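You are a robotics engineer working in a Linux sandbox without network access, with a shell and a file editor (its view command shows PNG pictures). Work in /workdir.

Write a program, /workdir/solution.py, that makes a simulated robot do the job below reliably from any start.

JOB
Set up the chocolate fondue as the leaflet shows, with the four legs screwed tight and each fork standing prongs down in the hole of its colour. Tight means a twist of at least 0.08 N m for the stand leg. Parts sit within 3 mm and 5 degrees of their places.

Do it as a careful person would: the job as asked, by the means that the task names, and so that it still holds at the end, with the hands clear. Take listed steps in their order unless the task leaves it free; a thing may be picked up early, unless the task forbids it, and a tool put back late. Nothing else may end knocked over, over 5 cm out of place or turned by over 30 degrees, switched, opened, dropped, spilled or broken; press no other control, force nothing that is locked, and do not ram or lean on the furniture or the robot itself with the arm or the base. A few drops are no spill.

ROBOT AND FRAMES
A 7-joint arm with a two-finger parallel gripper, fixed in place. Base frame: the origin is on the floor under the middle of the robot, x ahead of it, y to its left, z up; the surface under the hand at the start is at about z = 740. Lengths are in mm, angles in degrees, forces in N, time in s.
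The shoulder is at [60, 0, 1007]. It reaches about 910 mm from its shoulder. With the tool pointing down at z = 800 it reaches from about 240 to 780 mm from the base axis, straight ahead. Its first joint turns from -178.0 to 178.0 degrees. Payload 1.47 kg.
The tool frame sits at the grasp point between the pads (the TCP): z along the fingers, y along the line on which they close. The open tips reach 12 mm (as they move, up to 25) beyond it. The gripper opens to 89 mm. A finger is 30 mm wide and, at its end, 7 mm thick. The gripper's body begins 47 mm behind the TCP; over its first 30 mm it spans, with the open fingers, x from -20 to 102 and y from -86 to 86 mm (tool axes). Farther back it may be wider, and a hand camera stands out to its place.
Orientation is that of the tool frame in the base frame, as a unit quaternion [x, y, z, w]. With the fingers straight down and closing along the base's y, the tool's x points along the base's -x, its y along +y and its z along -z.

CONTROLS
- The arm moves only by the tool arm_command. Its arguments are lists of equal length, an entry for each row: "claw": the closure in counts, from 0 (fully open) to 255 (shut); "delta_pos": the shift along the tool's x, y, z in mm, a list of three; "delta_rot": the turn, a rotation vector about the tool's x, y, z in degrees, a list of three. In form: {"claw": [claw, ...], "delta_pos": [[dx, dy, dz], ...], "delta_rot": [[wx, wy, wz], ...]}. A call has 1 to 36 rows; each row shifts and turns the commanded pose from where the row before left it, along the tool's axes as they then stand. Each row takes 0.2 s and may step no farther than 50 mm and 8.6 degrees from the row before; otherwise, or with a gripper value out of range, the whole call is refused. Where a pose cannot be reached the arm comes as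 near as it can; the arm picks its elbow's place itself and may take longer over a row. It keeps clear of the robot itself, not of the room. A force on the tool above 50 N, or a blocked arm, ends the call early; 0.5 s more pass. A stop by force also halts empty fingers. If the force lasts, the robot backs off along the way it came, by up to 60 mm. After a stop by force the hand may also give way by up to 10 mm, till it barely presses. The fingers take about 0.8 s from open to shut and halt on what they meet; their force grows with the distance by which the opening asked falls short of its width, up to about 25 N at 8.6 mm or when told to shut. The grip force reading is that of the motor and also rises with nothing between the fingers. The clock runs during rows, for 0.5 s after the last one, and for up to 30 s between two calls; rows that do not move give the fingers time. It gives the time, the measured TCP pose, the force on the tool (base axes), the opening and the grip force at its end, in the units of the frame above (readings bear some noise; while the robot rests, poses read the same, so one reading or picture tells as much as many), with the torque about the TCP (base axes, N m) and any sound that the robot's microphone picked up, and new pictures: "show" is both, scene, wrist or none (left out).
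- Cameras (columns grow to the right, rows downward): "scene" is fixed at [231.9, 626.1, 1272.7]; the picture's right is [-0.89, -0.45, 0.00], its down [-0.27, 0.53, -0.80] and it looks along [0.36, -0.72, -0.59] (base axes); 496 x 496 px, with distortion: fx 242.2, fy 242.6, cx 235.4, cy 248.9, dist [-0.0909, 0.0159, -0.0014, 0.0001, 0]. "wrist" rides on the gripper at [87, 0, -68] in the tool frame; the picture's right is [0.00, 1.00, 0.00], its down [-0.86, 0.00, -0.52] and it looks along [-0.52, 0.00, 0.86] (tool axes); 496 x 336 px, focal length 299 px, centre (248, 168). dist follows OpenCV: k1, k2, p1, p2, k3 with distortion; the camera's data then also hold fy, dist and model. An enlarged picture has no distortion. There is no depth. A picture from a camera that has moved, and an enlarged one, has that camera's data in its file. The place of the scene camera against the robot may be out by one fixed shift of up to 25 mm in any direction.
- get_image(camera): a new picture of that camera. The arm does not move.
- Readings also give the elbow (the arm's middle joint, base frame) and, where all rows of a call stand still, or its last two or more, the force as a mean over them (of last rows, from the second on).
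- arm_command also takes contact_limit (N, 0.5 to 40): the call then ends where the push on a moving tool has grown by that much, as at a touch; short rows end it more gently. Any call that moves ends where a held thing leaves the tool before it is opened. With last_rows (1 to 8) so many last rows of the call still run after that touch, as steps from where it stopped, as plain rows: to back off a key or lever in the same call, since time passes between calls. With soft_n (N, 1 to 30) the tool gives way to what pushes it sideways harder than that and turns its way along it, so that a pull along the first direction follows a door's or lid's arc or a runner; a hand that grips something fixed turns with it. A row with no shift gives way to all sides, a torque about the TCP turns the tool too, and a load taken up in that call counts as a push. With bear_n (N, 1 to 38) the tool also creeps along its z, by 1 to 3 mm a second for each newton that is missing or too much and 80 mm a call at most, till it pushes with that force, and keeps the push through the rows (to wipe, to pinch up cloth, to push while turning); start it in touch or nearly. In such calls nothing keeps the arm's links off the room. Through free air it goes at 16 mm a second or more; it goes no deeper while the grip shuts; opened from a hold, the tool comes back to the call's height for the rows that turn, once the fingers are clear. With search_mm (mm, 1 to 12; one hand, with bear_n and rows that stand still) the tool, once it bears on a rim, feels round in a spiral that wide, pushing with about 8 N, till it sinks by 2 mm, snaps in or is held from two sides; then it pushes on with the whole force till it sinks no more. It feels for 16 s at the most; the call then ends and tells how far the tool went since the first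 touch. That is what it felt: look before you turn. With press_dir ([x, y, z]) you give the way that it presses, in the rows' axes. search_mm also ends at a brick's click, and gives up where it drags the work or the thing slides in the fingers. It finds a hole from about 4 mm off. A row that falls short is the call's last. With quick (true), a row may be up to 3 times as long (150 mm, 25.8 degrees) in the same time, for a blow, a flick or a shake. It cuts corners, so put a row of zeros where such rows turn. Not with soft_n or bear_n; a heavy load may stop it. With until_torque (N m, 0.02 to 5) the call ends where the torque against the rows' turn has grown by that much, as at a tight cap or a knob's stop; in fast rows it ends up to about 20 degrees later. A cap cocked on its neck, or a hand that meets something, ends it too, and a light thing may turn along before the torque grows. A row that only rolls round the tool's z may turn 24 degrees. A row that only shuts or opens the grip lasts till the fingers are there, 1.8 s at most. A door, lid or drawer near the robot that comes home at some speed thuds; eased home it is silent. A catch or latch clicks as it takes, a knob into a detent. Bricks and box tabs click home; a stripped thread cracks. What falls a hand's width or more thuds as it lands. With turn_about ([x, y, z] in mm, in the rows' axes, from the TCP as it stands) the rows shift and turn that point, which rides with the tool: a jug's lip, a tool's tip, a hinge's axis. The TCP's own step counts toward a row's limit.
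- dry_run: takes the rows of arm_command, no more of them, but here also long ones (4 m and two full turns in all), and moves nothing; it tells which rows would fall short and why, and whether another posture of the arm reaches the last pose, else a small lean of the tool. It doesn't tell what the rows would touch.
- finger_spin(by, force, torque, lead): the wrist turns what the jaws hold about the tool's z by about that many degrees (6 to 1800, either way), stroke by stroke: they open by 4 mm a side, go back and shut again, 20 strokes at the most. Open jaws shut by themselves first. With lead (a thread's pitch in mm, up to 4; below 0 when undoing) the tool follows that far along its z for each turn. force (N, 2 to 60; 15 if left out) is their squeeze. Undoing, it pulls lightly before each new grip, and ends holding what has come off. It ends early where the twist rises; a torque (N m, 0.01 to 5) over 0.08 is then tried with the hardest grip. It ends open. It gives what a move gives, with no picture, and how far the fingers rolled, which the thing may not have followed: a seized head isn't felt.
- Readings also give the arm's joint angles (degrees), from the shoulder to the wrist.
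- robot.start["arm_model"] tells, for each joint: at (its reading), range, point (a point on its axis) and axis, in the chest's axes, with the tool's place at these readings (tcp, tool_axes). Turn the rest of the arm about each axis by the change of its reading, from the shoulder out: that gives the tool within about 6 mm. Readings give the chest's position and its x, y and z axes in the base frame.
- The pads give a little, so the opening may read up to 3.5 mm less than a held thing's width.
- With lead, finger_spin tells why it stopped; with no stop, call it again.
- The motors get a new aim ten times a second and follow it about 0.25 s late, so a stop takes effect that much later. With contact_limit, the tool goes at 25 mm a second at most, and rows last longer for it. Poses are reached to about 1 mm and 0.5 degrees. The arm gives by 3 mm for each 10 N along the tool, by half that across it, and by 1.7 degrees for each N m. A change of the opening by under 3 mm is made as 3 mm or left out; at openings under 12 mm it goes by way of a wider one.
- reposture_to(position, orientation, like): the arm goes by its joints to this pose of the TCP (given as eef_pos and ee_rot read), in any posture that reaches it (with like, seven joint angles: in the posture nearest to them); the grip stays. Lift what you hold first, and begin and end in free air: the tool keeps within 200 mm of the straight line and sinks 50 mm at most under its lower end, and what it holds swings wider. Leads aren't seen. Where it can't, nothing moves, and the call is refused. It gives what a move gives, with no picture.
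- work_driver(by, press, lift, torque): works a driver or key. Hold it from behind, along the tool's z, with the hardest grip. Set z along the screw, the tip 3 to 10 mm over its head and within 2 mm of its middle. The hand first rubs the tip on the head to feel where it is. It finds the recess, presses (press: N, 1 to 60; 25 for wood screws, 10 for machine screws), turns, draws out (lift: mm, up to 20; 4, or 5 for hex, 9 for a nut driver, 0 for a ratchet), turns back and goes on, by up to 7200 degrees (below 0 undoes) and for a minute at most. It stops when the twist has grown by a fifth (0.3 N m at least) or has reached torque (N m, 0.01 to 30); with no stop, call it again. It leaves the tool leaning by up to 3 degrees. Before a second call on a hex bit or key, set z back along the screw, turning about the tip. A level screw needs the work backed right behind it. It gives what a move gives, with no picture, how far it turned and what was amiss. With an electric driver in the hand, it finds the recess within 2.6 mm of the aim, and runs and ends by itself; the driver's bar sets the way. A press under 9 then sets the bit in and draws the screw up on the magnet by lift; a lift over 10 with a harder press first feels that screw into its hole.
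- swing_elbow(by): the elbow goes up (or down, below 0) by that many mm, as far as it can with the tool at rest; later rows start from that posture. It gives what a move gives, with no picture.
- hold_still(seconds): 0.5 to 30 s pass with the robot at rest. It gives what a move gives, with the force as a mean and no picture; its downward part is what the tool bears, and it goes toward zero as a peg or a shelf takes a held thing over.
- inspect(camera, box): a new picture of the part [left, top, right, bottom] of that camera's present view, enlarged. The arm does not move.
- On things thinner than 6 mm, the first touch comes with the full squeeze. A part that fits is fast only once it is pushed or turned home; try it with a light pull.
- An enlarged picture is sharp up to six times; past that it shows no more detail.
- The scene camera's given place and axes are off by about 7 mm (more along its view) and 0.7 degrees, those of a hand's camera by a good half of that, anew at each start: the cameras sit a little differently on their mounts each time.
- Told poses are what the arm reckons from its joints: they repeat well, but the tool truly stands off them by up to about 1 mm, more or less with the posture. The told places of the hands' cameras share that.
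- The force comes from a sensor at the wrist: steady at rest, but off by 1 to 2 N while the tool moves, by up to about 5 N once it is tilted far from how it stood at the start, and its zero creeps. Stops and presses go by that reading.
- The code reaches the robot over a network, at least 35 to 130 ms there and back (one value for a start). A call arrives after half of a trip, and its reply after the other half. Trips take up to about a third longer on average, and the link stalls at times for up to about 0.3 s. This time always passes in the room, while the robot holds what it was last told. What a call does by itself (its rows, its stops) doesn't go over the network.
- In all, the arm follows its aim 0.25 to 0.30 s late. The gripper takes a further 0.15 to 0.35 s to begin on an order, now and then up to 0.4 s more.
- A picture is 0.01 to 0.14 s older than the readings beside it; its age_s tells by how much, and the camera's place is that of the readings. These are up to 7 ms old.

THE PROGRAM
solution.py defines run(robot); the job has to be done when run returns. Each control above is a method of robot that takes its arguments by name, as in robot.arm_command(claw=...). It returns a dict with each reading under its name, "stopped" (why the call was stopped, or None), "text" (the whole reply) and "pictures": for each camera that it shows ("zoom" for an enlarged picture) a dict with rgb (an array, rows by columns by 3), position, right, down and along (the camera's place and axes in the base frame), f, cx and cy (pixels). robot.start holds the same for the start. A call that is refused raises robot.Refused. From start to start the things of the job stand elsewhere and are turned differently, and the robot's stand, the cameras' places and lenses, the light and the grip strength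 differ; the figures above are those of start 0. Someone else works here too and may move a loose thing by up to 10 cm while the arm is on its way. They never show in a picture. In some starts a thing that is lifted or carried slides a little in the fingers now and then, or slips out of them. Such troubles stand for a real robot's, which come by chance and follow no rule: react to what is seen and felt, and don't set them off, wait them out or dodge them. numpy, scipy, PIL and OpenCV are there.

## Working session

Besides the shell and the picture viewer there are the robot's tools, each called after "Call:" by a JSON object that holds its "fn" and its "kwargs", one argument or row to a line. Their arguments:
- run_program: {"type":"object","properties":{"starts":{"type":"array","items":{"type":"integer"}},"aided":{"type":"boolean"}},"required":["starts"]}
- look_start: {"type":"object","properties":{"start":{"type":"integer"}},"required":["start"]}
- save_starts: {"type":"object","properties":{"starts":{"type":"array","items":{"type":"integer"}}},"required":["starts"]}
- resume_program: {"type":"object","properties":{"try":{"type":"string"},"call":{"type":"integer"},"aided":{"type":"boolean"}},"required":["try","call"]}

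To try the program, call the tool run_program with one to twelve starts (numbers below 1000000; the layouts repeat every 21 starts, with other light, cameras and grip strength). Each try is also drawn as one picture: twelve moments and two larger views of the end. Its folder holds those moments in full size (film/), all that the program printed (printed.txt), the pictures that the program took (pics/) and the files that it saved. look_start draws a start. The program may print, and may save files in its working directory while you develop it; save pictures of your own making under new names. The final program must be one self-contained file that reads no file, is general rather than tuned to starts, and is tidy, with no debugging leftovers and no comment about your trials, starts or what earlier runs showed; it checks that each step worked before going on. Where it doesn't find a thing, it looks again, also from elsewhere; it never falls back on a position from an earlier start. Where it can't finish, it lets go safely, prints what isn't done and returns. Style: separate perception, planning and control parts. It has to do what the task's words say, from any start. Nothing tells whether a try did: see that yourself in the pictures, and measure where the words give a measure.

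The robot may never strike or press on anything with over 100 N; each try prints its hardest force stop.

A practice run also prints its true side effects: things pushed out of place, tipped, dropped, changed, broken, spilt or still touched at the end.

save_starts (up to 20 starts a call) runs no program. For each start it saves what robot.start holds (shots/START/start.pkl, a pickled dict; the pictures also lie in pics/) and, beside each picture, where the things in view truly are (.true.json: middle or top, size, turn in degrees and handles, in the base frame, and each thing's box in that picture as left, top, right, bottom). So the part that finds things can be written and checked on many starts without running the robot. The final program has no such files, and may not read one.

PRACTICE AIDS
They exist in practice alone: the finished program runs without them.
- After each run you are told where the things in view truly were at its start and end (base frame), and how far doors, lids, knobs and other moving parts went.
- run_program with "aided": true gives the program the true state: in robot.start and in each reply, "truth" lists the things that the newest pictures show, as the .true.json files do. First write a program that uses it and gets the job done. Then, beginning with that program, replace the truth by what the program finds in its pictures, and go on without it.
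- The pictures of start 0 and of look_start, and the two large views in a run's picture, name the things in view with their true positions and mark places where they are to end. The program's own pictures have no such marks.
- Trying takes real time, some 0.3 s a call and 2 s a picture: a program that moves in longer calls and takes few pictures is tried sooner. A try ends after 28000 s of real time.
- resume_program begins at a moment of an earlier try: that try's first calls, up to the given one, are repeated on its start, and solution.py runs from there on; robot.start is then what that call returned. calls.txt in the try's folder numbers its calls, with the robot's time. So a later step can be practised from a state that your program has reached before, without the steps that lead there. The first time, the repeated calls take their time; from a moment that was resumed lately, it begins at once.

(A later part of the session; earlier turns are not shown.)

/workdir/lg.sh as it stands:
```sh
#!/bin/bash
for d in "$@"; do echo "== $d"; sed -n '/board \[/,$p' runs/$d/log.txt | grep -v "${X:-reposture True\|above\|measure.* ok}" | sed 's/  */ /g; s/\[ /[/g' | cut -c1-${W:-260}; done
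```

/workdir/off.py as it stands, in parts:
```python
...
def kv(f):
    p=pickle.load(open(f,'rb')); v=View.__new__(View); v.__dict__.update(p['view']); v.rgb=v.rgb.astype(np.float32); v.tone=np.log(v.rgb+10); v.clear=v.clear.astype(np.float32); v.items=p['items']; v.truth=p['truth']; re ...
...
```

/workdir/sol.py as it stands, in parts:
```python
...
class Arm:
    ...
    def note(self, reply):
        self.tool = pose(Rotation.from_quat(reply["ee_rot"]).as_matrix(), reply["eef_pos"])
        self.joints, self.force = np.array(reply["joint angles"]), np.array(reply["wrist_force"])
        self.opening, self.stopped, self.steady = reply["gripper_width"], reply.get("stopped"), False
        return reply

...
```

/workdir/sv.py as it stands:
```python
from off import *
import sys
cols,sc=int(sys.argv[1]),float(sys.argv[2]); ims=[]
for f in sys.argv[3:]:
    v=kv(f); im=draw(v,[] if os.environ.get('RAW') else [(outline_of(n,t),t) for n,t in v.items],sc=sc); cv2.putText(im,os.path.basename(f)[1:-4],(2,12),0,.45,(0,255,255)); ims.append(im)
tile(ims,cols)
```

```bash
cd /workdir && W=190 X="reposture True\|above\|measure.* ok\|> arm_c" ./lg.sh 021_start114 | sed "s/'//g; s/ft_torque: [^;]*;//; s/> finger_spin//; s/gripper_width/w/" | sed -n '1,95p'
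```

```text
== 021_start114
 64 129.3 board [466.3 447.5 740.2 0. 0. 48.2] mount [-0.3 -1.7 -11.9 -0.2 -0.1 -0.1] []
 65 130.5 STATE ==== back left leg
 72 133.4 plan leg c45 w16 h46 ln30 sk0 cam+1 tilt60 table [8. 20. 0. 120. 51. 42. 67.] cpu 55
 81 154.1 TROUBLE the fingers met something on their way to the leg | [fill, install, take] [571. 190.4 786.5] w28.1
 92 165.0 measure leg NO -0.01 L0.00 [574.2 220. 749.6] moved [0. 0. 0.] 0.0 v016
 95 169.3 measure leg NO 0.01 L0.00 [574.2 220. 749.6] moved [0. 0. 0.] 0.0 v017
 104 188.7 SEARCHED leg [574.2 220. 749.6] lacks 0
 104 188.7 TROUBLE the leg was moved | [fill, install, review] [552.9 157.1 1007.5] w88.9
 113 192.2 plan leg c40 w16 h46 ln30 sk0 cam+1 tilt60 table [1. 27. -0. 108. 41. 55. 59.] cpu 68
 125 216.3 gripped w16.0 [-1.2 -0.6 0.8] [-0.4 0. -0.6] 0.69 v028
 128 224.2 in_hand w16.0 [-1.3 0.6 0.7] [0. 0. 0.1] 0.38 0.52 v029 
 133 231.6 lowered -0.7 touch [78. 75. -67. 141. -16. -71. 71.]
 141 248.0 plan leg c1 w16 h46 ln90 sk0 cam+0 tilt0 END [21. 22. 0. 102. -0. 55. -0.] cpu 69
 154 265.0 gripped w16.0 [-0.1 0.1 -0. ] [0. 0. 0.] 0.33 v032
 155 269.5 TROUBLE the arm was stopped: stopped in row 18: the held thing left the tool; the commanded pose is now the measured one | [fill, install, seat, insert, bring, follow]
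 170 298.7 SEARCHED leg [464.2 503.9 785. ] lacks 0
 176 301.8 plan leg c117 w16 h43 ln30 sk0 cam+1 tilt60 table [71. 33. -3. 96. -41. 55. -49.] cpu 80
 191 326.4 gripped w15.6 [-1.1 -0.1 0.7] [-0.2 0.1 -0.3] 0.48 v042
 192 329.0 TROUBLE the arm was stopped: stopped in row 10: the held thing left the tool; the commanded pose is now the measured one | [fill, install, put_down, put_down, bring, fo
 207 359.8 SEARCHED leg [406.7 507.3 822.8] lacks 0
 208 360.9 STATE ==== back right leg
 215 363.6 plan leg c110 w16 h43 ln40 sk0 cam-1 tilt50 table [75. 37. 2. 92. -52. 65. 140.] cpu 92
 229 387.6 gripped w15.6 [0.2 0.3 0.1] [0.3 -0.1 -0.3] 0.56 v053
 232 395.7 in_hand w15.6 [0.4 0.3 2.3] [-0.2 -13.2 0.2] 0.16 0.32 v054 
 242 407.4 lowered 2.4 touch [39. 44. 47. 99. -20. 87. 26.]
 250 420.6 measure leg NO 0.03 L0.01 [123.9 394.5 779.8] moved [0. 0. 0.] 0.0 v055
 250 420.6 TROUBLE the leg is not where it was | [fill, install, put_down] [129.6 427.1 1037.7] w88.9
 260 440.7 SEARCHED leg [123.9 394.5 779.8] lacks 0
 264 443.8 plan leg c5 w16 h46 ln90 sk0 cam+0 tilt0 END [76. -4. 4. 137. 0. 48. -10.] cpu 99
 279 464.2 gripped w16.0 [-0.6 -0.2 0. ] [0. 0. 0.] 0.34 v062
 282 470.8 in_hand w16.0 [-0. 0.6 0.4] [-0.1 -0. 0. ] 0.33 0.42 v063 
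 283 470.8 track [0.5 -0.1] -0.08 s0.62 n308 v064
 293 483.9 lowered -0.5 touch [49. 42. -7. 78. 6. 60. -7.]
 294 502.6  {by: 360, lead: 1.0, torque: 0.16} | mean force: [-0.74, -0.7, 0.24] ;  w: 25.1 ; fingers rolled: 360.0 ; strokes:
 294 502.6 spun [0.5 0.1 -0.9] [64. 46. -28. 78. 23. 62. 164.]
 296 564.2  {by: 1800, lead: 1.0, torque: 0.16} | mean force: [-0.55, -0.6, 0.54] ;  w: 24.7 ; fingers rolled: 900.0 ; strokes: 
 296 564.2 spun [0.6 1.2 -2.6] [59. 44. -21. 79. 17. 60. 168.]
 298 597.1  {by: 1800, lead: 1.0, torque: 0.16} | mean force: [-0.57, -0.51, 0.33] ;  w: 25.1 ; fingers rolled: 173.0 ; stroke
 298 597.1 spun [-0.3 1. -0.5] [36. 43. 12. 77. -9. 60. 8.]
 305 605.0 track [-0.3 0.1] 0.06 s0.62 n496 v065
 306 605.0 on_seat leg [0.3 0.5 -0.5] [0.3 0. -0. ] 0.66 [v066, v067] 
 307 606.4 STATE ==== front left leg
 313 611.4 plan leg c49 w16 h46 ln30 sk0 cam+1 tilt60 table [8. 19. 4. 123. -61. 30. -77.] cpu 105
 329 641.1 gripped w16.0 [-0.8 -0.7 0.5] [-0.1 0. -0.2] 0.51 v073
 333 655.1 in_hand w16.0 [-2.3 0.5 1.3] [-0.1 -0. -0.2] 0.30 0.56 v074 
 343 668.0 lowered -2.1 touch [56. 48. -40. 143. -10. -64. 33.]
 349 678.0 plan leg c2 w16 h46 ln90 sk0 cam+0 tilt0 END [20. 22. 1. 102. -0. 56. -0.] cpu 107
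 365 697.8 gripped w16.0 [-0.5 0.4 0. ] [0. 0. 0.] 0.33 v077
 368 703.1 in_hand w16.0 [-0. 0.6 -0.1] [0.3 -0. -0. ] 0.36 0.46 v078 
 369 703.1 track [0.5 0.4] -0.03 s0.71 n180 v079
 379 715.7 lowered -0.1 touch [36. 28. 18. 104. -11. 50. 11.]
 380 735.0  {by: 360, lead: 1.0, torque: 0.16} | mean force: [-0.75, -0.71, 0.33] ;  w: 25.1 ; fingers rolled: 360.0 ; strokes:
 380 735.0 spun [-0.2 -0.4 -0.8] [71. 28. -22. 103. 13. 51. 175.]
 382 795.9  {by: 1800, lead: 1.0, torque: 0.16} | mean force: [-0.76, -0.76, 0.24] ;  w: 25.1 ; fingers rolled: 900.0 ; strokes
 382 795.9 spun [-1. 0. -1.2] [72. 29. -24. 103. 14. 52. 176.]
 384 829.1  {by: 1800, lead: 1.0, torque: 0.16} | mean force: [-0.55, -0.54, 0.37] ;  w: 25.1 ; fingers rolled: 183.0 ; stroke
 384 829.1 spun [-1.2 -0.3 -0.4] [44. 27. 9. 104. -6. 50. 23.]
 391 837.0 track [-0.8 -0.5] 0.00 s0.63 n486 v080
 392 837.0 on_seat leg [0.6 0.4 -0.5] [0.2 -0.2 -0. ] 0.64 [v081, v082] 
 393 838.4 STATE ==== front right leg
 398 842.9 plan leg c86 w16 h55 ln0 sk0 cam+1 tilt2 table [11. 51. -2. 62. 1. 70. -9.] cpu 112
 411 864.9 gripped w16.0 [1.2 0.7 -0.1] [0. -0. 0.1] 0.27 v087
 414 871.9 in_hand w16.0 [-9.3 0.2 -5.2] [0. 16.3 0. ] 0.32 0.41 v088 
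 419 879.1 lowered 11.5 touch [10. 35. 4. 106. -35. 33. -97.]
 425 890.7 plan leg c45 w16 h46 ln30 sk0 cam+1 tilt60 table [21. 26. -0. 112. -51. 40. -75.] cpu 116
 441 918.5 gripped w16.0 [-1.4 -0.2 0.9] [0.1 0. 0.2] 0.44 v091
 444 927.1 in_hand w16.0 [-1.8 0.9 1. ] [-0.1 -0. -0.2] 0.27 0.50 v092 
 449 935.0 lowered -2.4 touch [-28. 60. 55. 142. 14. -67. -52.]
 457 951.4 plan leg c3 w16 h46 ln90 sk0 cam+0 tilt0 END [20. 22. 1. 102. -0. 56. -0.] cpu 118
 472 970.6 gripped w16.0 [-0.1 0.2 0. ] [0. 0. 0.] 0.33 v095
 475 975.3 in_hand w16.0 [-0. 0.1 -0.5] [0.4 0. -0. ] 0.35 0.46 v096 
 476 975.3 track [0.3 0.7] 0.04 s0.65 n170 v097
 485 987.1 lowered 0.5 touch [27. 28. 19. 103. -12. 51. 4.]
 486 1006.1  {by: 360, lead: 1.0, torque: 0.16} | mean force: [-0.51, -0.79, 0.22] ;  w: 25.1 ; fingers rolled: 360.0 ; strokes
 486 1006.1 spun [0.2 -0.4 -0.7] [62. 28. -20. 103. 12. 51. 168.]
 487 1084.9  {by: 1800, lead: 1.0, torque: 0.16} | mean force: [-0.75, -0.71, 0.51] ;  w: 25.1 ; fingers rolled: 1067.0 ; strok
 487 1084.9 spun [-0.4 -0.3 -2. ] [62. 29. -21. 103. 12. 52. 157.]
 494 1096.9 track [-0.4 -1.4] -0.06 s0.62 n477 v098
 495 1096.9 on_seat leg [-0.2 -0.2 -0. ] [-0.2 0.3 -0. ] 0.70 [v099, v100] 
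 496 1098.2 STATE ==== tea light holder
 500 1101.6 plan tea light holder c29 w47 h6 ln90 sk0 cam+0 tilt0 END [42. 3. 4. 136. -0. 41. 2.] cpu 120
 513 1120.1 gripped w46.4 [-0.5 0.4 -0. ] [0. 0. 0.] 0.71 v104
 516 1126.6 in_hand w46.4 [0. -0.1 -0.3] [0. -0. -0.] 0.72 0.73 v105 T[holder [0.3 1.2 -0.4] y-121.0 t0]
 517 1126.6 track [0.2 0.3] -0.00 s0.67 n131 v106
 525 1138.2 lowered -0.0 touch [54. 38. -7. 94. 6. 48. -4.]
 533 1147.3 track [-0.2 -0.2] -0.05 s0.63 n451 v107
 534 1147.3 on_seat tea light holder [1.1 0.4 0.8] [0.2 -0.3 -0. ] 0.69 [v108, v109] T[holder [1. 1.1 0. ] y-121.0 t0]
 535 1148.7 STATE ==== tea light
 538 1152.6 plan tea light c39 w38 h12 ln82 sk0 cam+1 tilt7 END [36. -21. -2. 162. -2. 31. 6.] cpu 121
 554 1173.3 gripped w38.0 [-0.1 1.3 -0. ] [0. 0. 0.] 0.65 v112
 557 1180.4 in_hand w38.0 [0.1 0.1 -0.4] [-0. 0. 0.] 0.51 0.68 v113 T[holder [0.5 0.4 -30.8] y-121.0 t0] T[light [0.5 0.4 0.2] y-21.0 t0]
 558 1180.4 track [0.2 0.3] 0.02 s0.70 n164 v114
 567 1191.8 lowered 7.1 touch [53. 31. -6. 104. 4. 36. -2.]
 568 1194.9 settled [-1. -0.5 -6.7]
```

```bash
cd /workdir && awk '$1>=1100' runs/021_start114/log.txt | sed 's/  */ /g; s/\[ /[/g' | grep -v "above\|reposture True\|measure.* ok" | sed "s/'//g; s/ft_torque: [^;]*;//; s/> finger_spin//; s/gripper_width/w/" | cut -c1-330 | tail -48
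```

```text
1114 2039.5 measure leg NO -0.01 L-0.00 [536.5 532.3 749.6] moved [0. 0. 0.] 0.0 v218
1117 2043.4 measure leg NO 0.11 L0.10 [399.9 634. 749.6] moved [0. 0. 0.] 0.0 v219
1120 2047.8 measure leg NO 0.02 L0.03 [220.4 470.5 749.6] moved [0. 0. 0.] 0.0 v220
1147 2111.9 SEARCHED leg [245.8 496.2 840.5] lacks 0
1151 2115.0 plan leg c27 w16 h46 ln90 sk0 cam+0 tilt0 END [72. 11. 3. 118. -1. 51. -30.] cpu 192
1167 2135.4 gripped w15.6 [-0.5 0.3 0. ] [0. 0. 0.] 0.31 v233
1170 2141.7 in_hand w15.6 [-0. 0.2 0. ] [0.2 -0. 0. ] 0.40 0.41 v234 
1171 2141.7 track [-0.2 -0.3] 0.01 s0.80 n62 v235
1181 2154.2 lowered -0.2 touch [54. 42. -4. 78. 2. 60. -27.]
1182 2197.0  {by: 360, lead: 1.0, torque: 0.16} | mean force: [-2.73, -2.03, 0.98] ;  w: 24.7 ; fingers rolled: 188.0 ; strokes: 6 ; stopped: the twist at the wrist rose to the torque asked for
1182 2197.0 spun [4.4 5. -0.7] [57. 43. -8. 78. 5. 59. 35.]
1183 2307.2  {by: -1800, lead: -1.0, torque: 0.32} | mean force: [-0.54, -0.33, 4.26] ;  w: 0.0 ; fingers rolled: -363.0 ; strokes: 7 ; stopped: the grip shut on nothing
1183 2307.2 spun [-18.5 -15.1 27.1] [52. 36. -1. 85. -0. 59. 78.]
1183 2307.2 TROUBLE the leg does not screw down | [fill, install, seat, screw_down] [448.7 494.4 865.2] w0.0
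1198 2338.7 SEARCHED leg [448.9 494.6 766.2] lacks 0
1201 2341.8 plan leg c94 w16 h46 ln90 sk0 cam+0 tilt0 END [42. 54. 4. 46. -3. 80. 135.] cpu 201
1217 2364.6 gripped w16.0 [-0. -0. -0.] [0. 0. 0.] 0.39 v242
1220 2370.5 in_hand w16.0 [2.9 -0.4 13. ] [1.6 -1. -0. ] 0.10 0.50 v243 
1221 2370.5 track [0. 0.] 0.00 s-0.06 n18 v244
1230 2381.3 lowered 3.0 touch [49. 43. 4. 73. -4. 66. 96.]
1231 2395.3 > arm_command {bear_n: 5, search_mm: 4} | mean force: [0.07, -0.39, -12.49] ;  w: 0.0 ; the tool went since the first touch: [-4.3, 7.8, 23.3] ; stopped in row 3: the held thing left the tool; the commanded pose is now the measured one
1231 2395.3 settled [-4.1 7.8 23.4]
1231 2395.3 TROUBLE the leg is not in the grip | [fill, install, seat, insert, check_grip] [458.2 513.8 878.2] w0.0
1246 2425.8 SEARCHED leg [459.9 509.9 792.8] lacks 0
1250 2428.9 plan leg c29 w16 h46 ln90 sk0 cam+0 tilt0 END [55. 16. -0. 107. 0. 57. 9.] cpu 209
1266 2449.0 gripped w16.0 [-0.6 -1.1 0. ] [0. 0. 0.] 0.22 v252
1269 2454.3 in_hand w16.0 [0. 1.4 -0.7] [-0.2 -0. -0. ] 0.11 0.24 v253 
1270 2454.3 track [0. 0.] 0.00 s0.17 n44 v254
1275 2459.9 lowered 18.8 touch [42. 41. 12. 78. -8. 62. -7.]
1276 2464.0 > arm_command {bear_n: 5, search_mm: 4} | mean force: [-1.93, -3.32, -7.95] ;  w: 16.0 ; the tool went since the first touch: [-3.1, -6.3, -10.3] ; stopped in row 3: it sank and bears again, or is held from two sides; the commanded pose is now the measured one
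1276 2464.0 settled [-3.1 -6.2 -10. ]
1279 2465.9 in_hand w16.0 [-0. 0.6 4.6] [0.1 0. 0. ] 0.11 0.25 v255 
1280 2465.9 track [0. 0.] 0.00 s0.12 n39 v256
1285 2471.7 lowered 10.3 touch [43. 42. 12. 77. -9. 62. -7.]
1286 2474.8 > arm_command {bear_n: 5, search_mm: 4} | mean force: [-1.75, -3.52, -7.82] ;  w: 15.6 ; the tool went since the first touch: [-1.6, -4.2, -5.8] ; stopped in row 3: it sank and bears again, or is held from two sides; the commanded pose is now the measured one
1286 2474.8 settled [-1.7 -4.3 -6. ]
1287 2475.9 TROUBLE the back left leg does not go in | [fill, install, seat, insert] [460.7 500.1 858.7] w16.0
1291 2479.0 > arm_command {} |  w: 0.0 ; stopped in row 5: the held thing left the tool; the commanded pose is now the measured one
1303 2505.8 SEARCHED leg [439.5 506.8 828. ] lacks 0
1303 2505.8 END {back left leg: the back left leg does not go in} 4 cpu 217
```

```bash
cd /workdir && awk '$1>=1000' runs/021_start108/log.txt | sed 's/  */ /g; s/\[ /[/g' | grep -v "reposture True" | sed "s/'//g; s/ft_torque: [^;]*;//; s/> finger_spin//; s/gripper_width/w/" | grep -B9 -A16 "TROUBLE.*fork is\|TROUBLE the arm" | cut -c1-230 | head -60; ls runs/021_start108 | grep -v "pkl\|state"
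```

```text
1073 2013.4 STATE ==== inner right fork
1076 2017.8 above [556.9 469.2 1164.6] v201
1076 2017.8 plan fork c99 w12 h125 ln-6 sk0 cam+1 tilt96 END [44. 51. -1. 66. 13. 51. 27.] cpu 121
1080 2026.1 measure fork ok 0.63 L0.71 [539.4 537.7 764. ] moved [0.2 -1.3 0. ] 0.4 v202
1092 2040.5 gripped w12.0 [-0.1 -0.3 0.1] [0. -0. -0.1] 0.61 v203
1096 2051.8 in_hand w12.0 [-0.3 0.5 -0. ] [-0. 0. 0.2] 0.30 0.45 v204 T[e fork [1.3 6.2 -0.4] y-19.0 t4]
1106 2063.3 lowered 60.8 touch [-13. 59. -6. 68. 90. 108. -128.]
1107 2075.5 > arm_command {bear_n: 5, search_mm: 4} | mean force: [0.2, 0.63, 4.15] ;  w: 0.0 ; the tool went since the first touch: [-3.4, -3.9, -5.1] ; heard: thud, thud ; stopped in row 3: the held thing left the tool; the comm
1107 2075.5 settled [-3.7 -4. -5.3]
1107 2075.5 TROUBLE the fork is not in the grip | [fill, install, seat, insert, check_grip] [697.7 76.6 942.8] w0.0
1116 2088.2 above [697.8 98.5 1146.8] v206
1119 2093.1 above [696.5 95.8 1146.8] v207
1122 2102.1 measure fork ok 0.37 L0.21 B [718.2 140. 766.3] moved [0.8 31.8 0. ] -1.0 v208
1122 2102.1 SEARCHED fork [698.3 96.2 819.4] lacks 0
1122 2102.1 SEARCHED fork None lacks 0
1122 2102.1 TROUBLE no fork was found | [fill, choose] [677.1 101.6 1024.4] w88.8
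1124 2102.1 SEARCHED fork None lacks 0
1124 2102.1 TROUBLE no fork was found | [fill, choose] [677.1 101.6 1024.4] w88.8
1126 2102.1 SEARCHED fork None lacks 0
1126 2102.1 TROUBLE no fork was found | [fill, choose] [677.1 101.6 1024.4] w88.8
1129 2103.5 STATE ==== middle right fork
1132 2108.0 above [568.9 411.4 1163.9] v212
1132 2108.0 plan fork c80 w12 h125 ln-6 sk0 cam+1 tilt96 END [41. 45. -1. 73. 6. 53. 27.] cpu 129
1136 2116.5 measure fork ok 0.58 L0.58 [652.7 481.8 764. ] moved [265.9 49.5 0. ] -179.5 v213
1136 2116.5 plan fork c42 w12 h144 ln3 sk-1 cam-1 tilt1 table [40. 54. 3. 55. -3. 67. 30.] cpu 147
1140 2138.8 measure fork ok 0.69 L0.72 [553.8 463.2 764. ] moved [-265.8 -51. 0. ] 179.9 v214
calls.txt
film
film.png
log.txt
pics
printed.txt
solution.py
```

```bash
cd /workdir && python3 sv.py 3 1 runs/021_start108/v{204,205,206,207,208,213}_*.pkl; grep -n "lowered\|settled\|on_seat fork" runs/021_*/log.txt | grep -B2 "on_seat fork" | sed 's/  */ /g; s/runs.021_start//; s/\[ /[/g; s/log.txt.[0-9]*.//' | grep -v "^--" | grep "settled\|lowered [1-9][0-9]" | cut -c1-110
```

```text
108/1107 2075.5 settled [-3.7 -4. -5.3]
112/ 795 1728.2 lowered 59.4 touch [66. 56. -42. 89. -75. 66. 135.]
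112/ 796 1736.1 settled [-1.6 0.5 -58.3]
112/ 836 1800.3 lowered 59.5 touch [-54. 43. 42. 109. 98. 60. -153.]
112/ 837 1825.1 settled [1.3 4.1 -58.9]
112/ 883 1896.6 lowered 60.4 touch [-25. 38. 1. 100. 99. 81. -139.]
112/ 884 1906.3 settled [-2.6 -2.2 -60.3]
112/1056 2257.1 lowered 62.5 touch [79. 95. -83. 74. -16. 60. 106.]
112/1057 2279.8 settled [-1.6 0.1 -62.7]
112/1100 2347.3 lowered 61.1 touch [68. 67. -44. 75. -68. 72. 130.]
112/1101 2355.8 settled [-1.3 0.4 -59.4]
113/1089 2060.8 lowered 55.5 touch [25. 51. -10. 88. 107. 100. -137.]
113/1090 2082.9 settled [-1. -1.2 -58.5]
113/1242 2341.8 lowered 55.0 touch [114. 68. -54. 80. -58. 61. 127.]
113/1243 2365.7 settled [2.1 -1.9 -58.6]
114/ 810 1530.0 lowered 58.1 touch [22. 54. -7. 78. 98. 98. -131.]
114/ 811 1537.7 settled [1. -0.7 -57.1]
114/ 981 1826.3 settled [-0.7 -1. -0.7]
115/ 956 1825.6 lowered 57.9 touch [12. 42. 3. 97. 104. 85. -142.]
115/ 957 1832.9 settled [-0.3 -0.5 -58.5]
115/ 999 1897.8 lowered 58.0 touch [-6. 64. 26. 70. 76. 89. -128.]
115/1000 1904.6 settled [-0.8 -0.2 -58.4]
115/1043 1969.8 lowered 59.6 touch [13. 52. -7. 87. 109. 98. -137.]
115/1044 1977.9 settled [0. -2.7 -59.1]
116/ 882 1699.8 lowered 58.4 touch [12. 65. -43. 68. -54. 75. 119.]
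116/ 883 1721.8 settled [-4. -1.1 -58.7]
120/ 931 1849.9 lowered 31.0 touch [73. 70. -53. 87. -62. 64. 136.]
120/ 932 1871.5 settled [0.3 2.5 -32.3]
120/1018 2031.3 lowered 60.6 touch [-19. 54. -14. 78. 96. 109. -131.]
120/1019 2041.5 settled [-2.2 -3.8 -60. ]
```

View /workdir/v/a.png

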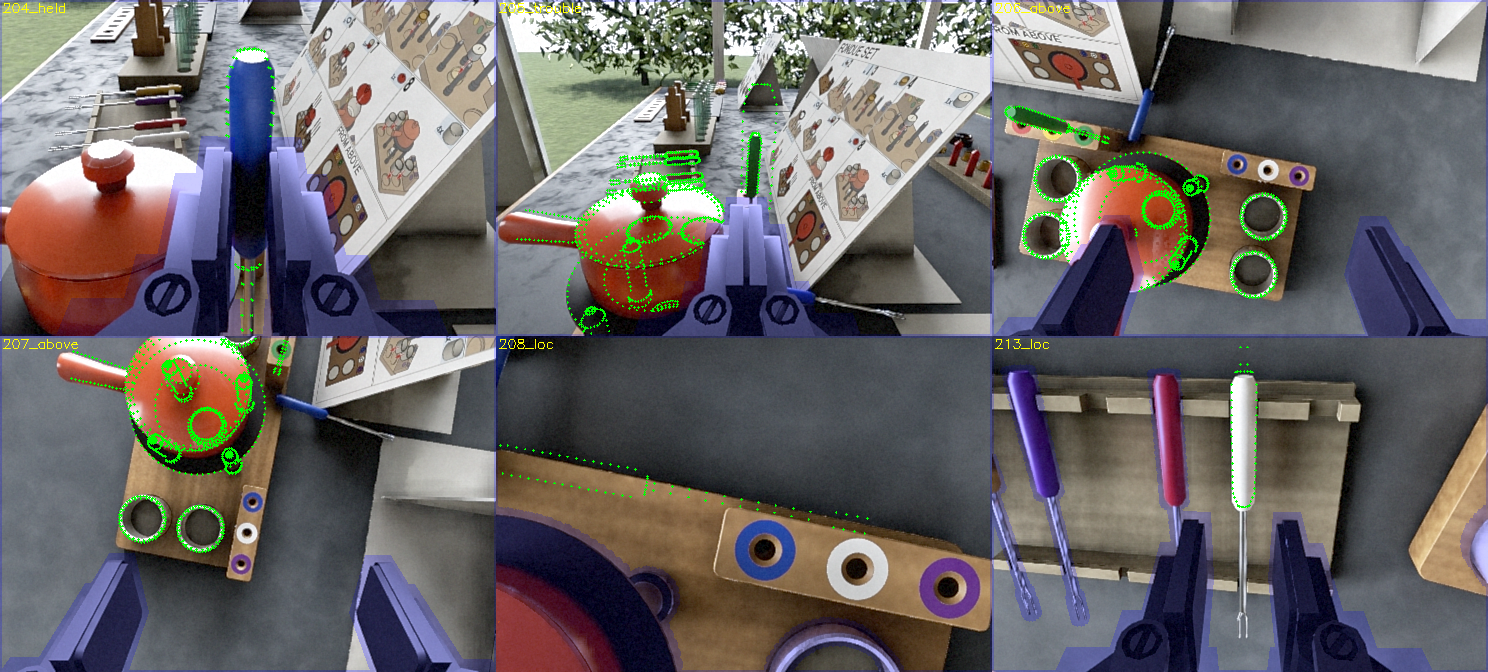

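```bash
cd /workdir && for s in 108 109 112 113 114 115 116 118 119 120; do grep -B1 "TROUBLE.*\(left the\|not in the grip\|not where\|was moved\)" runs/021_start$s/log.txt | grep -v "^--" | sed "s/  */ /g; s/\[ /[/g; s/'//g; s/; the commanded pose is now the measured one//; s/the arm was stopped: stopped //; s/fill, install, //; s/ft_torque: [^;]*;//" | grep -v "measure\|SEARCHED" | cut -c1-170 | sed "s/^/$s /"; done; head -c 1500 runs/021_start108/printed.txt; sed -n 1,5p runs/021_start108/calls.txt
```

```text
108  489 1149.6 > arm_command {} |  gripper_width: 0.0 ; heard: thud ; stopped in row 11: the held thing left the tool
108  489 1149.6 TROUBLE in row 11: the held thing left the tool | [seat, insert, bring, follow] [422.3 220.1 915.8] w0.0
108  588 1305.7 > arm_command {} |  gripper_width: 0.0 ; stopped in row 9: the held thing left the tool
108  588 1305.7 TROUBLE in row 9: the held thing left the tool | [seat, insert, bring, follow] [436.7 -88.8 907.5] w0.0
108  635 1383.1 > arm_command {} |  gripper_width: 0.0 ; stopped in row 5: the held thing left the tool
108  635 1383.1 TROUBLE in row 5: the held thing left the tool | [seat, insert, bring, follow] [406. -135.7 849.3] w0.0
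108  938 1820.2 > arm_command {} |  gripper_width: 7.3 ; stopped in row 5: the held thing left the tool
108  938 1820.2 TROUBLE in row 5: the held thing left the tool | [seat, insert, bring, follow] [371. 485.9 846.9] w7.3
108 1107 2075.5 settled [-3.7 -4. -5.3]
108 1107 2075.5 TROUBLE the fork is not in the grip | [seat, insert, check_grip] [697.7 76.6 942.8] w0.0
109  346 873.2 > arm_command {} |  gripper_width: 0.0 ; heard: thud ; stopped in row 10: the held thing left the tool
109  346 873.2 TROUBLE in row 10: the held thing left the tool | [put_down, put_down, bring, follow] [590.3 501.4 870.4] w0.0
109  571 1337.1 TROUBLE the tea light is not in the grip | [take, check_grip] [307.9 359.8 775.8] w0.0
109 1065 2172.1 > arm_command {} |  gripper_width: 0.0 ; stopped in row 8: the held thing left the tool
109 1065 2172.1 TROUBLE in row 8: the held thing left the tool | [seat, insert, bring, follow] [236.3 700.8 918.3] w0.0
114  104 188.7 TROUBLE the leg was moved | [review] [552.9 157.1 1007.5] w88.9
114  155 269.5 > arm_command {} | mean force: [-0.95, -0.12, 1.19] ;  gripper_width: 0.0 ; stopped in row 18: the held thing left the tool
114  155 269.5 TROUBLE in row 18: the held thing left the tool | [seat, insert, bring, follow] [464.2 504.7 856.7] w0.0
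114  192 329.0 > arm_command {} |  gripper_width: 0.0 ; stopped in row 10: the held thing left the tool
114  192 329.0 TROUBLE in row 10: the held thing left the tool | [put_down, put_down, bring, follow] [362.7 518. 867.2] w0.0
114  250 420.6 TROUBLE the leg is not where it was | [put_down] [129.6 427.1 1037.7] w88.9
114  843 1579.6 > arm_command {} |  gripper_width: 0.0 ; stopped in row 5: the held thing left the tool
114  843 1579.6 TROUBLE in row 5: the held thing left the tool | [seat, insert, bring, follow] [287.5 634.3 861.6] w0.0
114 1097 2009.4 > arm_command {} |  gripper_width: 0.0 ; heard: thud ; stopped in row 11: the held thing left the tool
114 1097 2009.4 TROUBLE in row 11: the held thing left the tool | [seat, insert, bring, follow] [246.3 497.3 912.5] w0.0
114 1231 2395.3 settled [-4.1 7.8 23.4]
114 1231 2395.3 TROUBLE the leg is not in the grip | [seat, insert, check_grip] [458.2 513.8 878.2] w0.0
115  799 1587.7 > arm_command {} |  gripper_width: 16.5 ; stopped in row 11: the held thing left the tool
115  799 1587.7 TROUBLE in row 11: the held thing left the tool | [seat, insert, bring, follow] [295.1 469.6 815.4] w16.5
116  517 1191.3 TROUBLE the ring is not in the grip | [take, check_grip] [180.9 -537.2 768.4] w0.0
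120  398 934.8 > arm_command {} |  gripper_width: 0.0 ; stopped in row 5: the held thing left the tool
120  398 934.8 TROUBLE in row 5: the held thing left the tool | [put_down, put_down, bring, follow] [484.7 -300.8 839.7] w0.0
Not done: the inner right fork (no fork was found)
1 1.4 s arm_command
2 4.9 s reposture_to
3 6.7 s arm_command
4 7.8 s hold_still
5 7.8 s get_image
```

```bash
cd /workdir && python3 - <<'E'
from off import *
for f in ['runs/021_start108/v206_above.pkl',glob.glob('runs/021_start114/v01[0-9]_above.pkl')[0]]:
    v=kv(f)
    print(f,[t['name'] for t in v.truth])
    for t in v.truth:
        if 'blue' in t['name'] or 'leg' in t['name'] or 'dish' in t['name']: print(t)
E
cat e7.py e5.py; nproc; free -g | head -2; du -sh runs; df -h /workdir | tail -1
```

```text
runs/021_start108/v206_above.pkl ['fondue board', 'tea light holder', 'tea light', 'pot ring', 'fondue pot', 'fondue pot lid', 'dipping dish', 'dipping dish', 'dipping dish', 'dipping dish', 'fondue fork', 'fondue fork', 'fondue fork', 'fondue fork', 'fondue fork', 'fondue fork']
{'name': 'dipping dish', 'centre': [646.0, 60.0, 772.0], 'size': [55.0, 55.0, 32.0], 'yaw': 110.0, 'tilt': 0, 'foot_top_z': [756.0, 788.0]}
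{'name': 'dipping dish', 'centre': [653.0, 312.0, 772.0], 'size': [55.0, 55.0, 32.0], 'yaw': 163.0, 'tilt': 0, 'foot_top_z': [756.0, 788.0]}
{'name': 'dipping dish', 'centre': [583.0, 315.0, 772.0], 'size': [55.0, 55.0, 32.0], 'yaw': 132.0, 'tilt': 0, 'foot_top_z': [756.0, 788.0]}
{'name': 'dipping dish', 'centre': [575.0, 61.0, 772.0], 'size': [55.0, 55.0, 32.0], 'yaw': 76.0, 'tilt': 0, 'foot_top_z': [756.0, 788.0]}
runs/021_start114/v019_above.pkl ['fondue board', 'tea light holder', 'tea light', 'pot ring', 'fondue pot', 'fondue pot lid', 'dipping dish', 'dipping dish', 'dipping dish', 'dipping dish', 'fondue fork', 'fondue fork', 'fondue fork', 'fondue fork', 'fondue fork', 'fondue fork']
{'name': 'dipping dish', 'centre': [288.0, 375.0, 756.0], 'size': [55.0, 55.0, 32.0], 'yaw': -152.0, 'tilt': 0, 'foot_top_z': [740.0, 772.0]}
{'name': 'dipping dish', 'centre': [212.0, 437.0, 756.0], 'size': [55.0, 55.0, 32.0], 'yaw': -66.0, 'tilt': 0, 'foot_top_z': [740.0, 772.0]}
{'name': 'dipping dish', 'centre': [12.0, 539.0, 756.0], 'size': [55.0, 55.0, 32.0], 'yaw': -146.0, 'tilt': 0, 'foot_top_z': [740.0, 772.0]}
{'name': 'dipping dish', 'centre': [87.0, 493.0, 756.0], 'size': [55.0, 55.0, 32.0], 'yaw': 8.0, 'tilt': 0, 'foot_top_z': [740.0, 772.0]}
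del SEATS[1:]
def run(robot):
    job = setup(robot); load_state(job, '015_start2', 149); h, arm, S = job.hands, job.arm, job.scene
    def go():
        seat = [s for s in SEATS if s.name == 'middle right fork'][0]; part = job.choose(seat)
        job.eyes.review(part); plan, _ = plan_move(S, part, seat); h.approach(part, plan); h.take(part, plan.grasp)
        target = h.bring([], seat.rise, plan.target); h.gauge(); save_state(job, 'over'); pickle.dump((h.grasp.hold, target), open('hold.pkl', 'wb'))
        def wrench():
            r = arm.note(SPY.hold_still(seconds=0.5)); R = arm.tool[:3, :3].T
            return np.r_[R @ r['mean force'], 10 * R @ np.array(r['ft_torque'])]
        def start(al, ac, f):
            y = unit(arm.tool[:3, 1] * [1, 1, 0]); z = unit(arm.tool[:3, 2] * [1, 1, 0]); t = shift(*(al * z + ac * y)) @ target @ h.grasp.hold
            arm.line(shift(z=64 + t[2, 3] - arm.tool[2, 3]) @ arm.tool); arm.align(shift(z=64) @ t); w0 = wrench()
            hit = arm.feel(shift(z=48) @ t, 1.0, f); d = (h.held_at - target)[:3, 3]
            log('PROBE', al, ac, hit, np.array([d @ z, d @ y, d[2]]), 'w', wrench() - w0); return hit, w0
        for al, ac in [(0, 0), (1.5, 0), (3.5, 0), (-1.5, 0), (1.5, 1.5), (1.5, -1.5), (1.5, 2.7), (1.5, -2.7), (8, 0)]:
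            hit, w0 = start(al, ac, 3)
            for k in range(2 * hit):
                arm.rows([shift(z=-1.0) @ arm.tool] + [shift(z=-1.0) @ arm.tool]); log('   press', '%.1f' % (h.held_at - target)[2, 3], wrench() - w0)
        arm.line(shift(z=8) @ arm.tool); h.gauge()
        for al, ac in [(-1.5, 0), (1.5, 2.2), (4.5, -1.5), (7, 0)]:
            hit, w0 = start(al, ac, 3); arm.settle_in(5, 3); log('   height %.1f' % (h.held_at - target)[2, 3], wrench() - w0)
            arm.line(shift(z=70 - (h.held_at - target)[2, 3]) @ arm.tool); h.gauge()
    guarded(job, go)
2
               total        used        free      shared  buff/cache   available
Mem:               3           0           3           0           0           3
5.1G	runs
/dev/vda        252G  6.6G   75G   9% /
```

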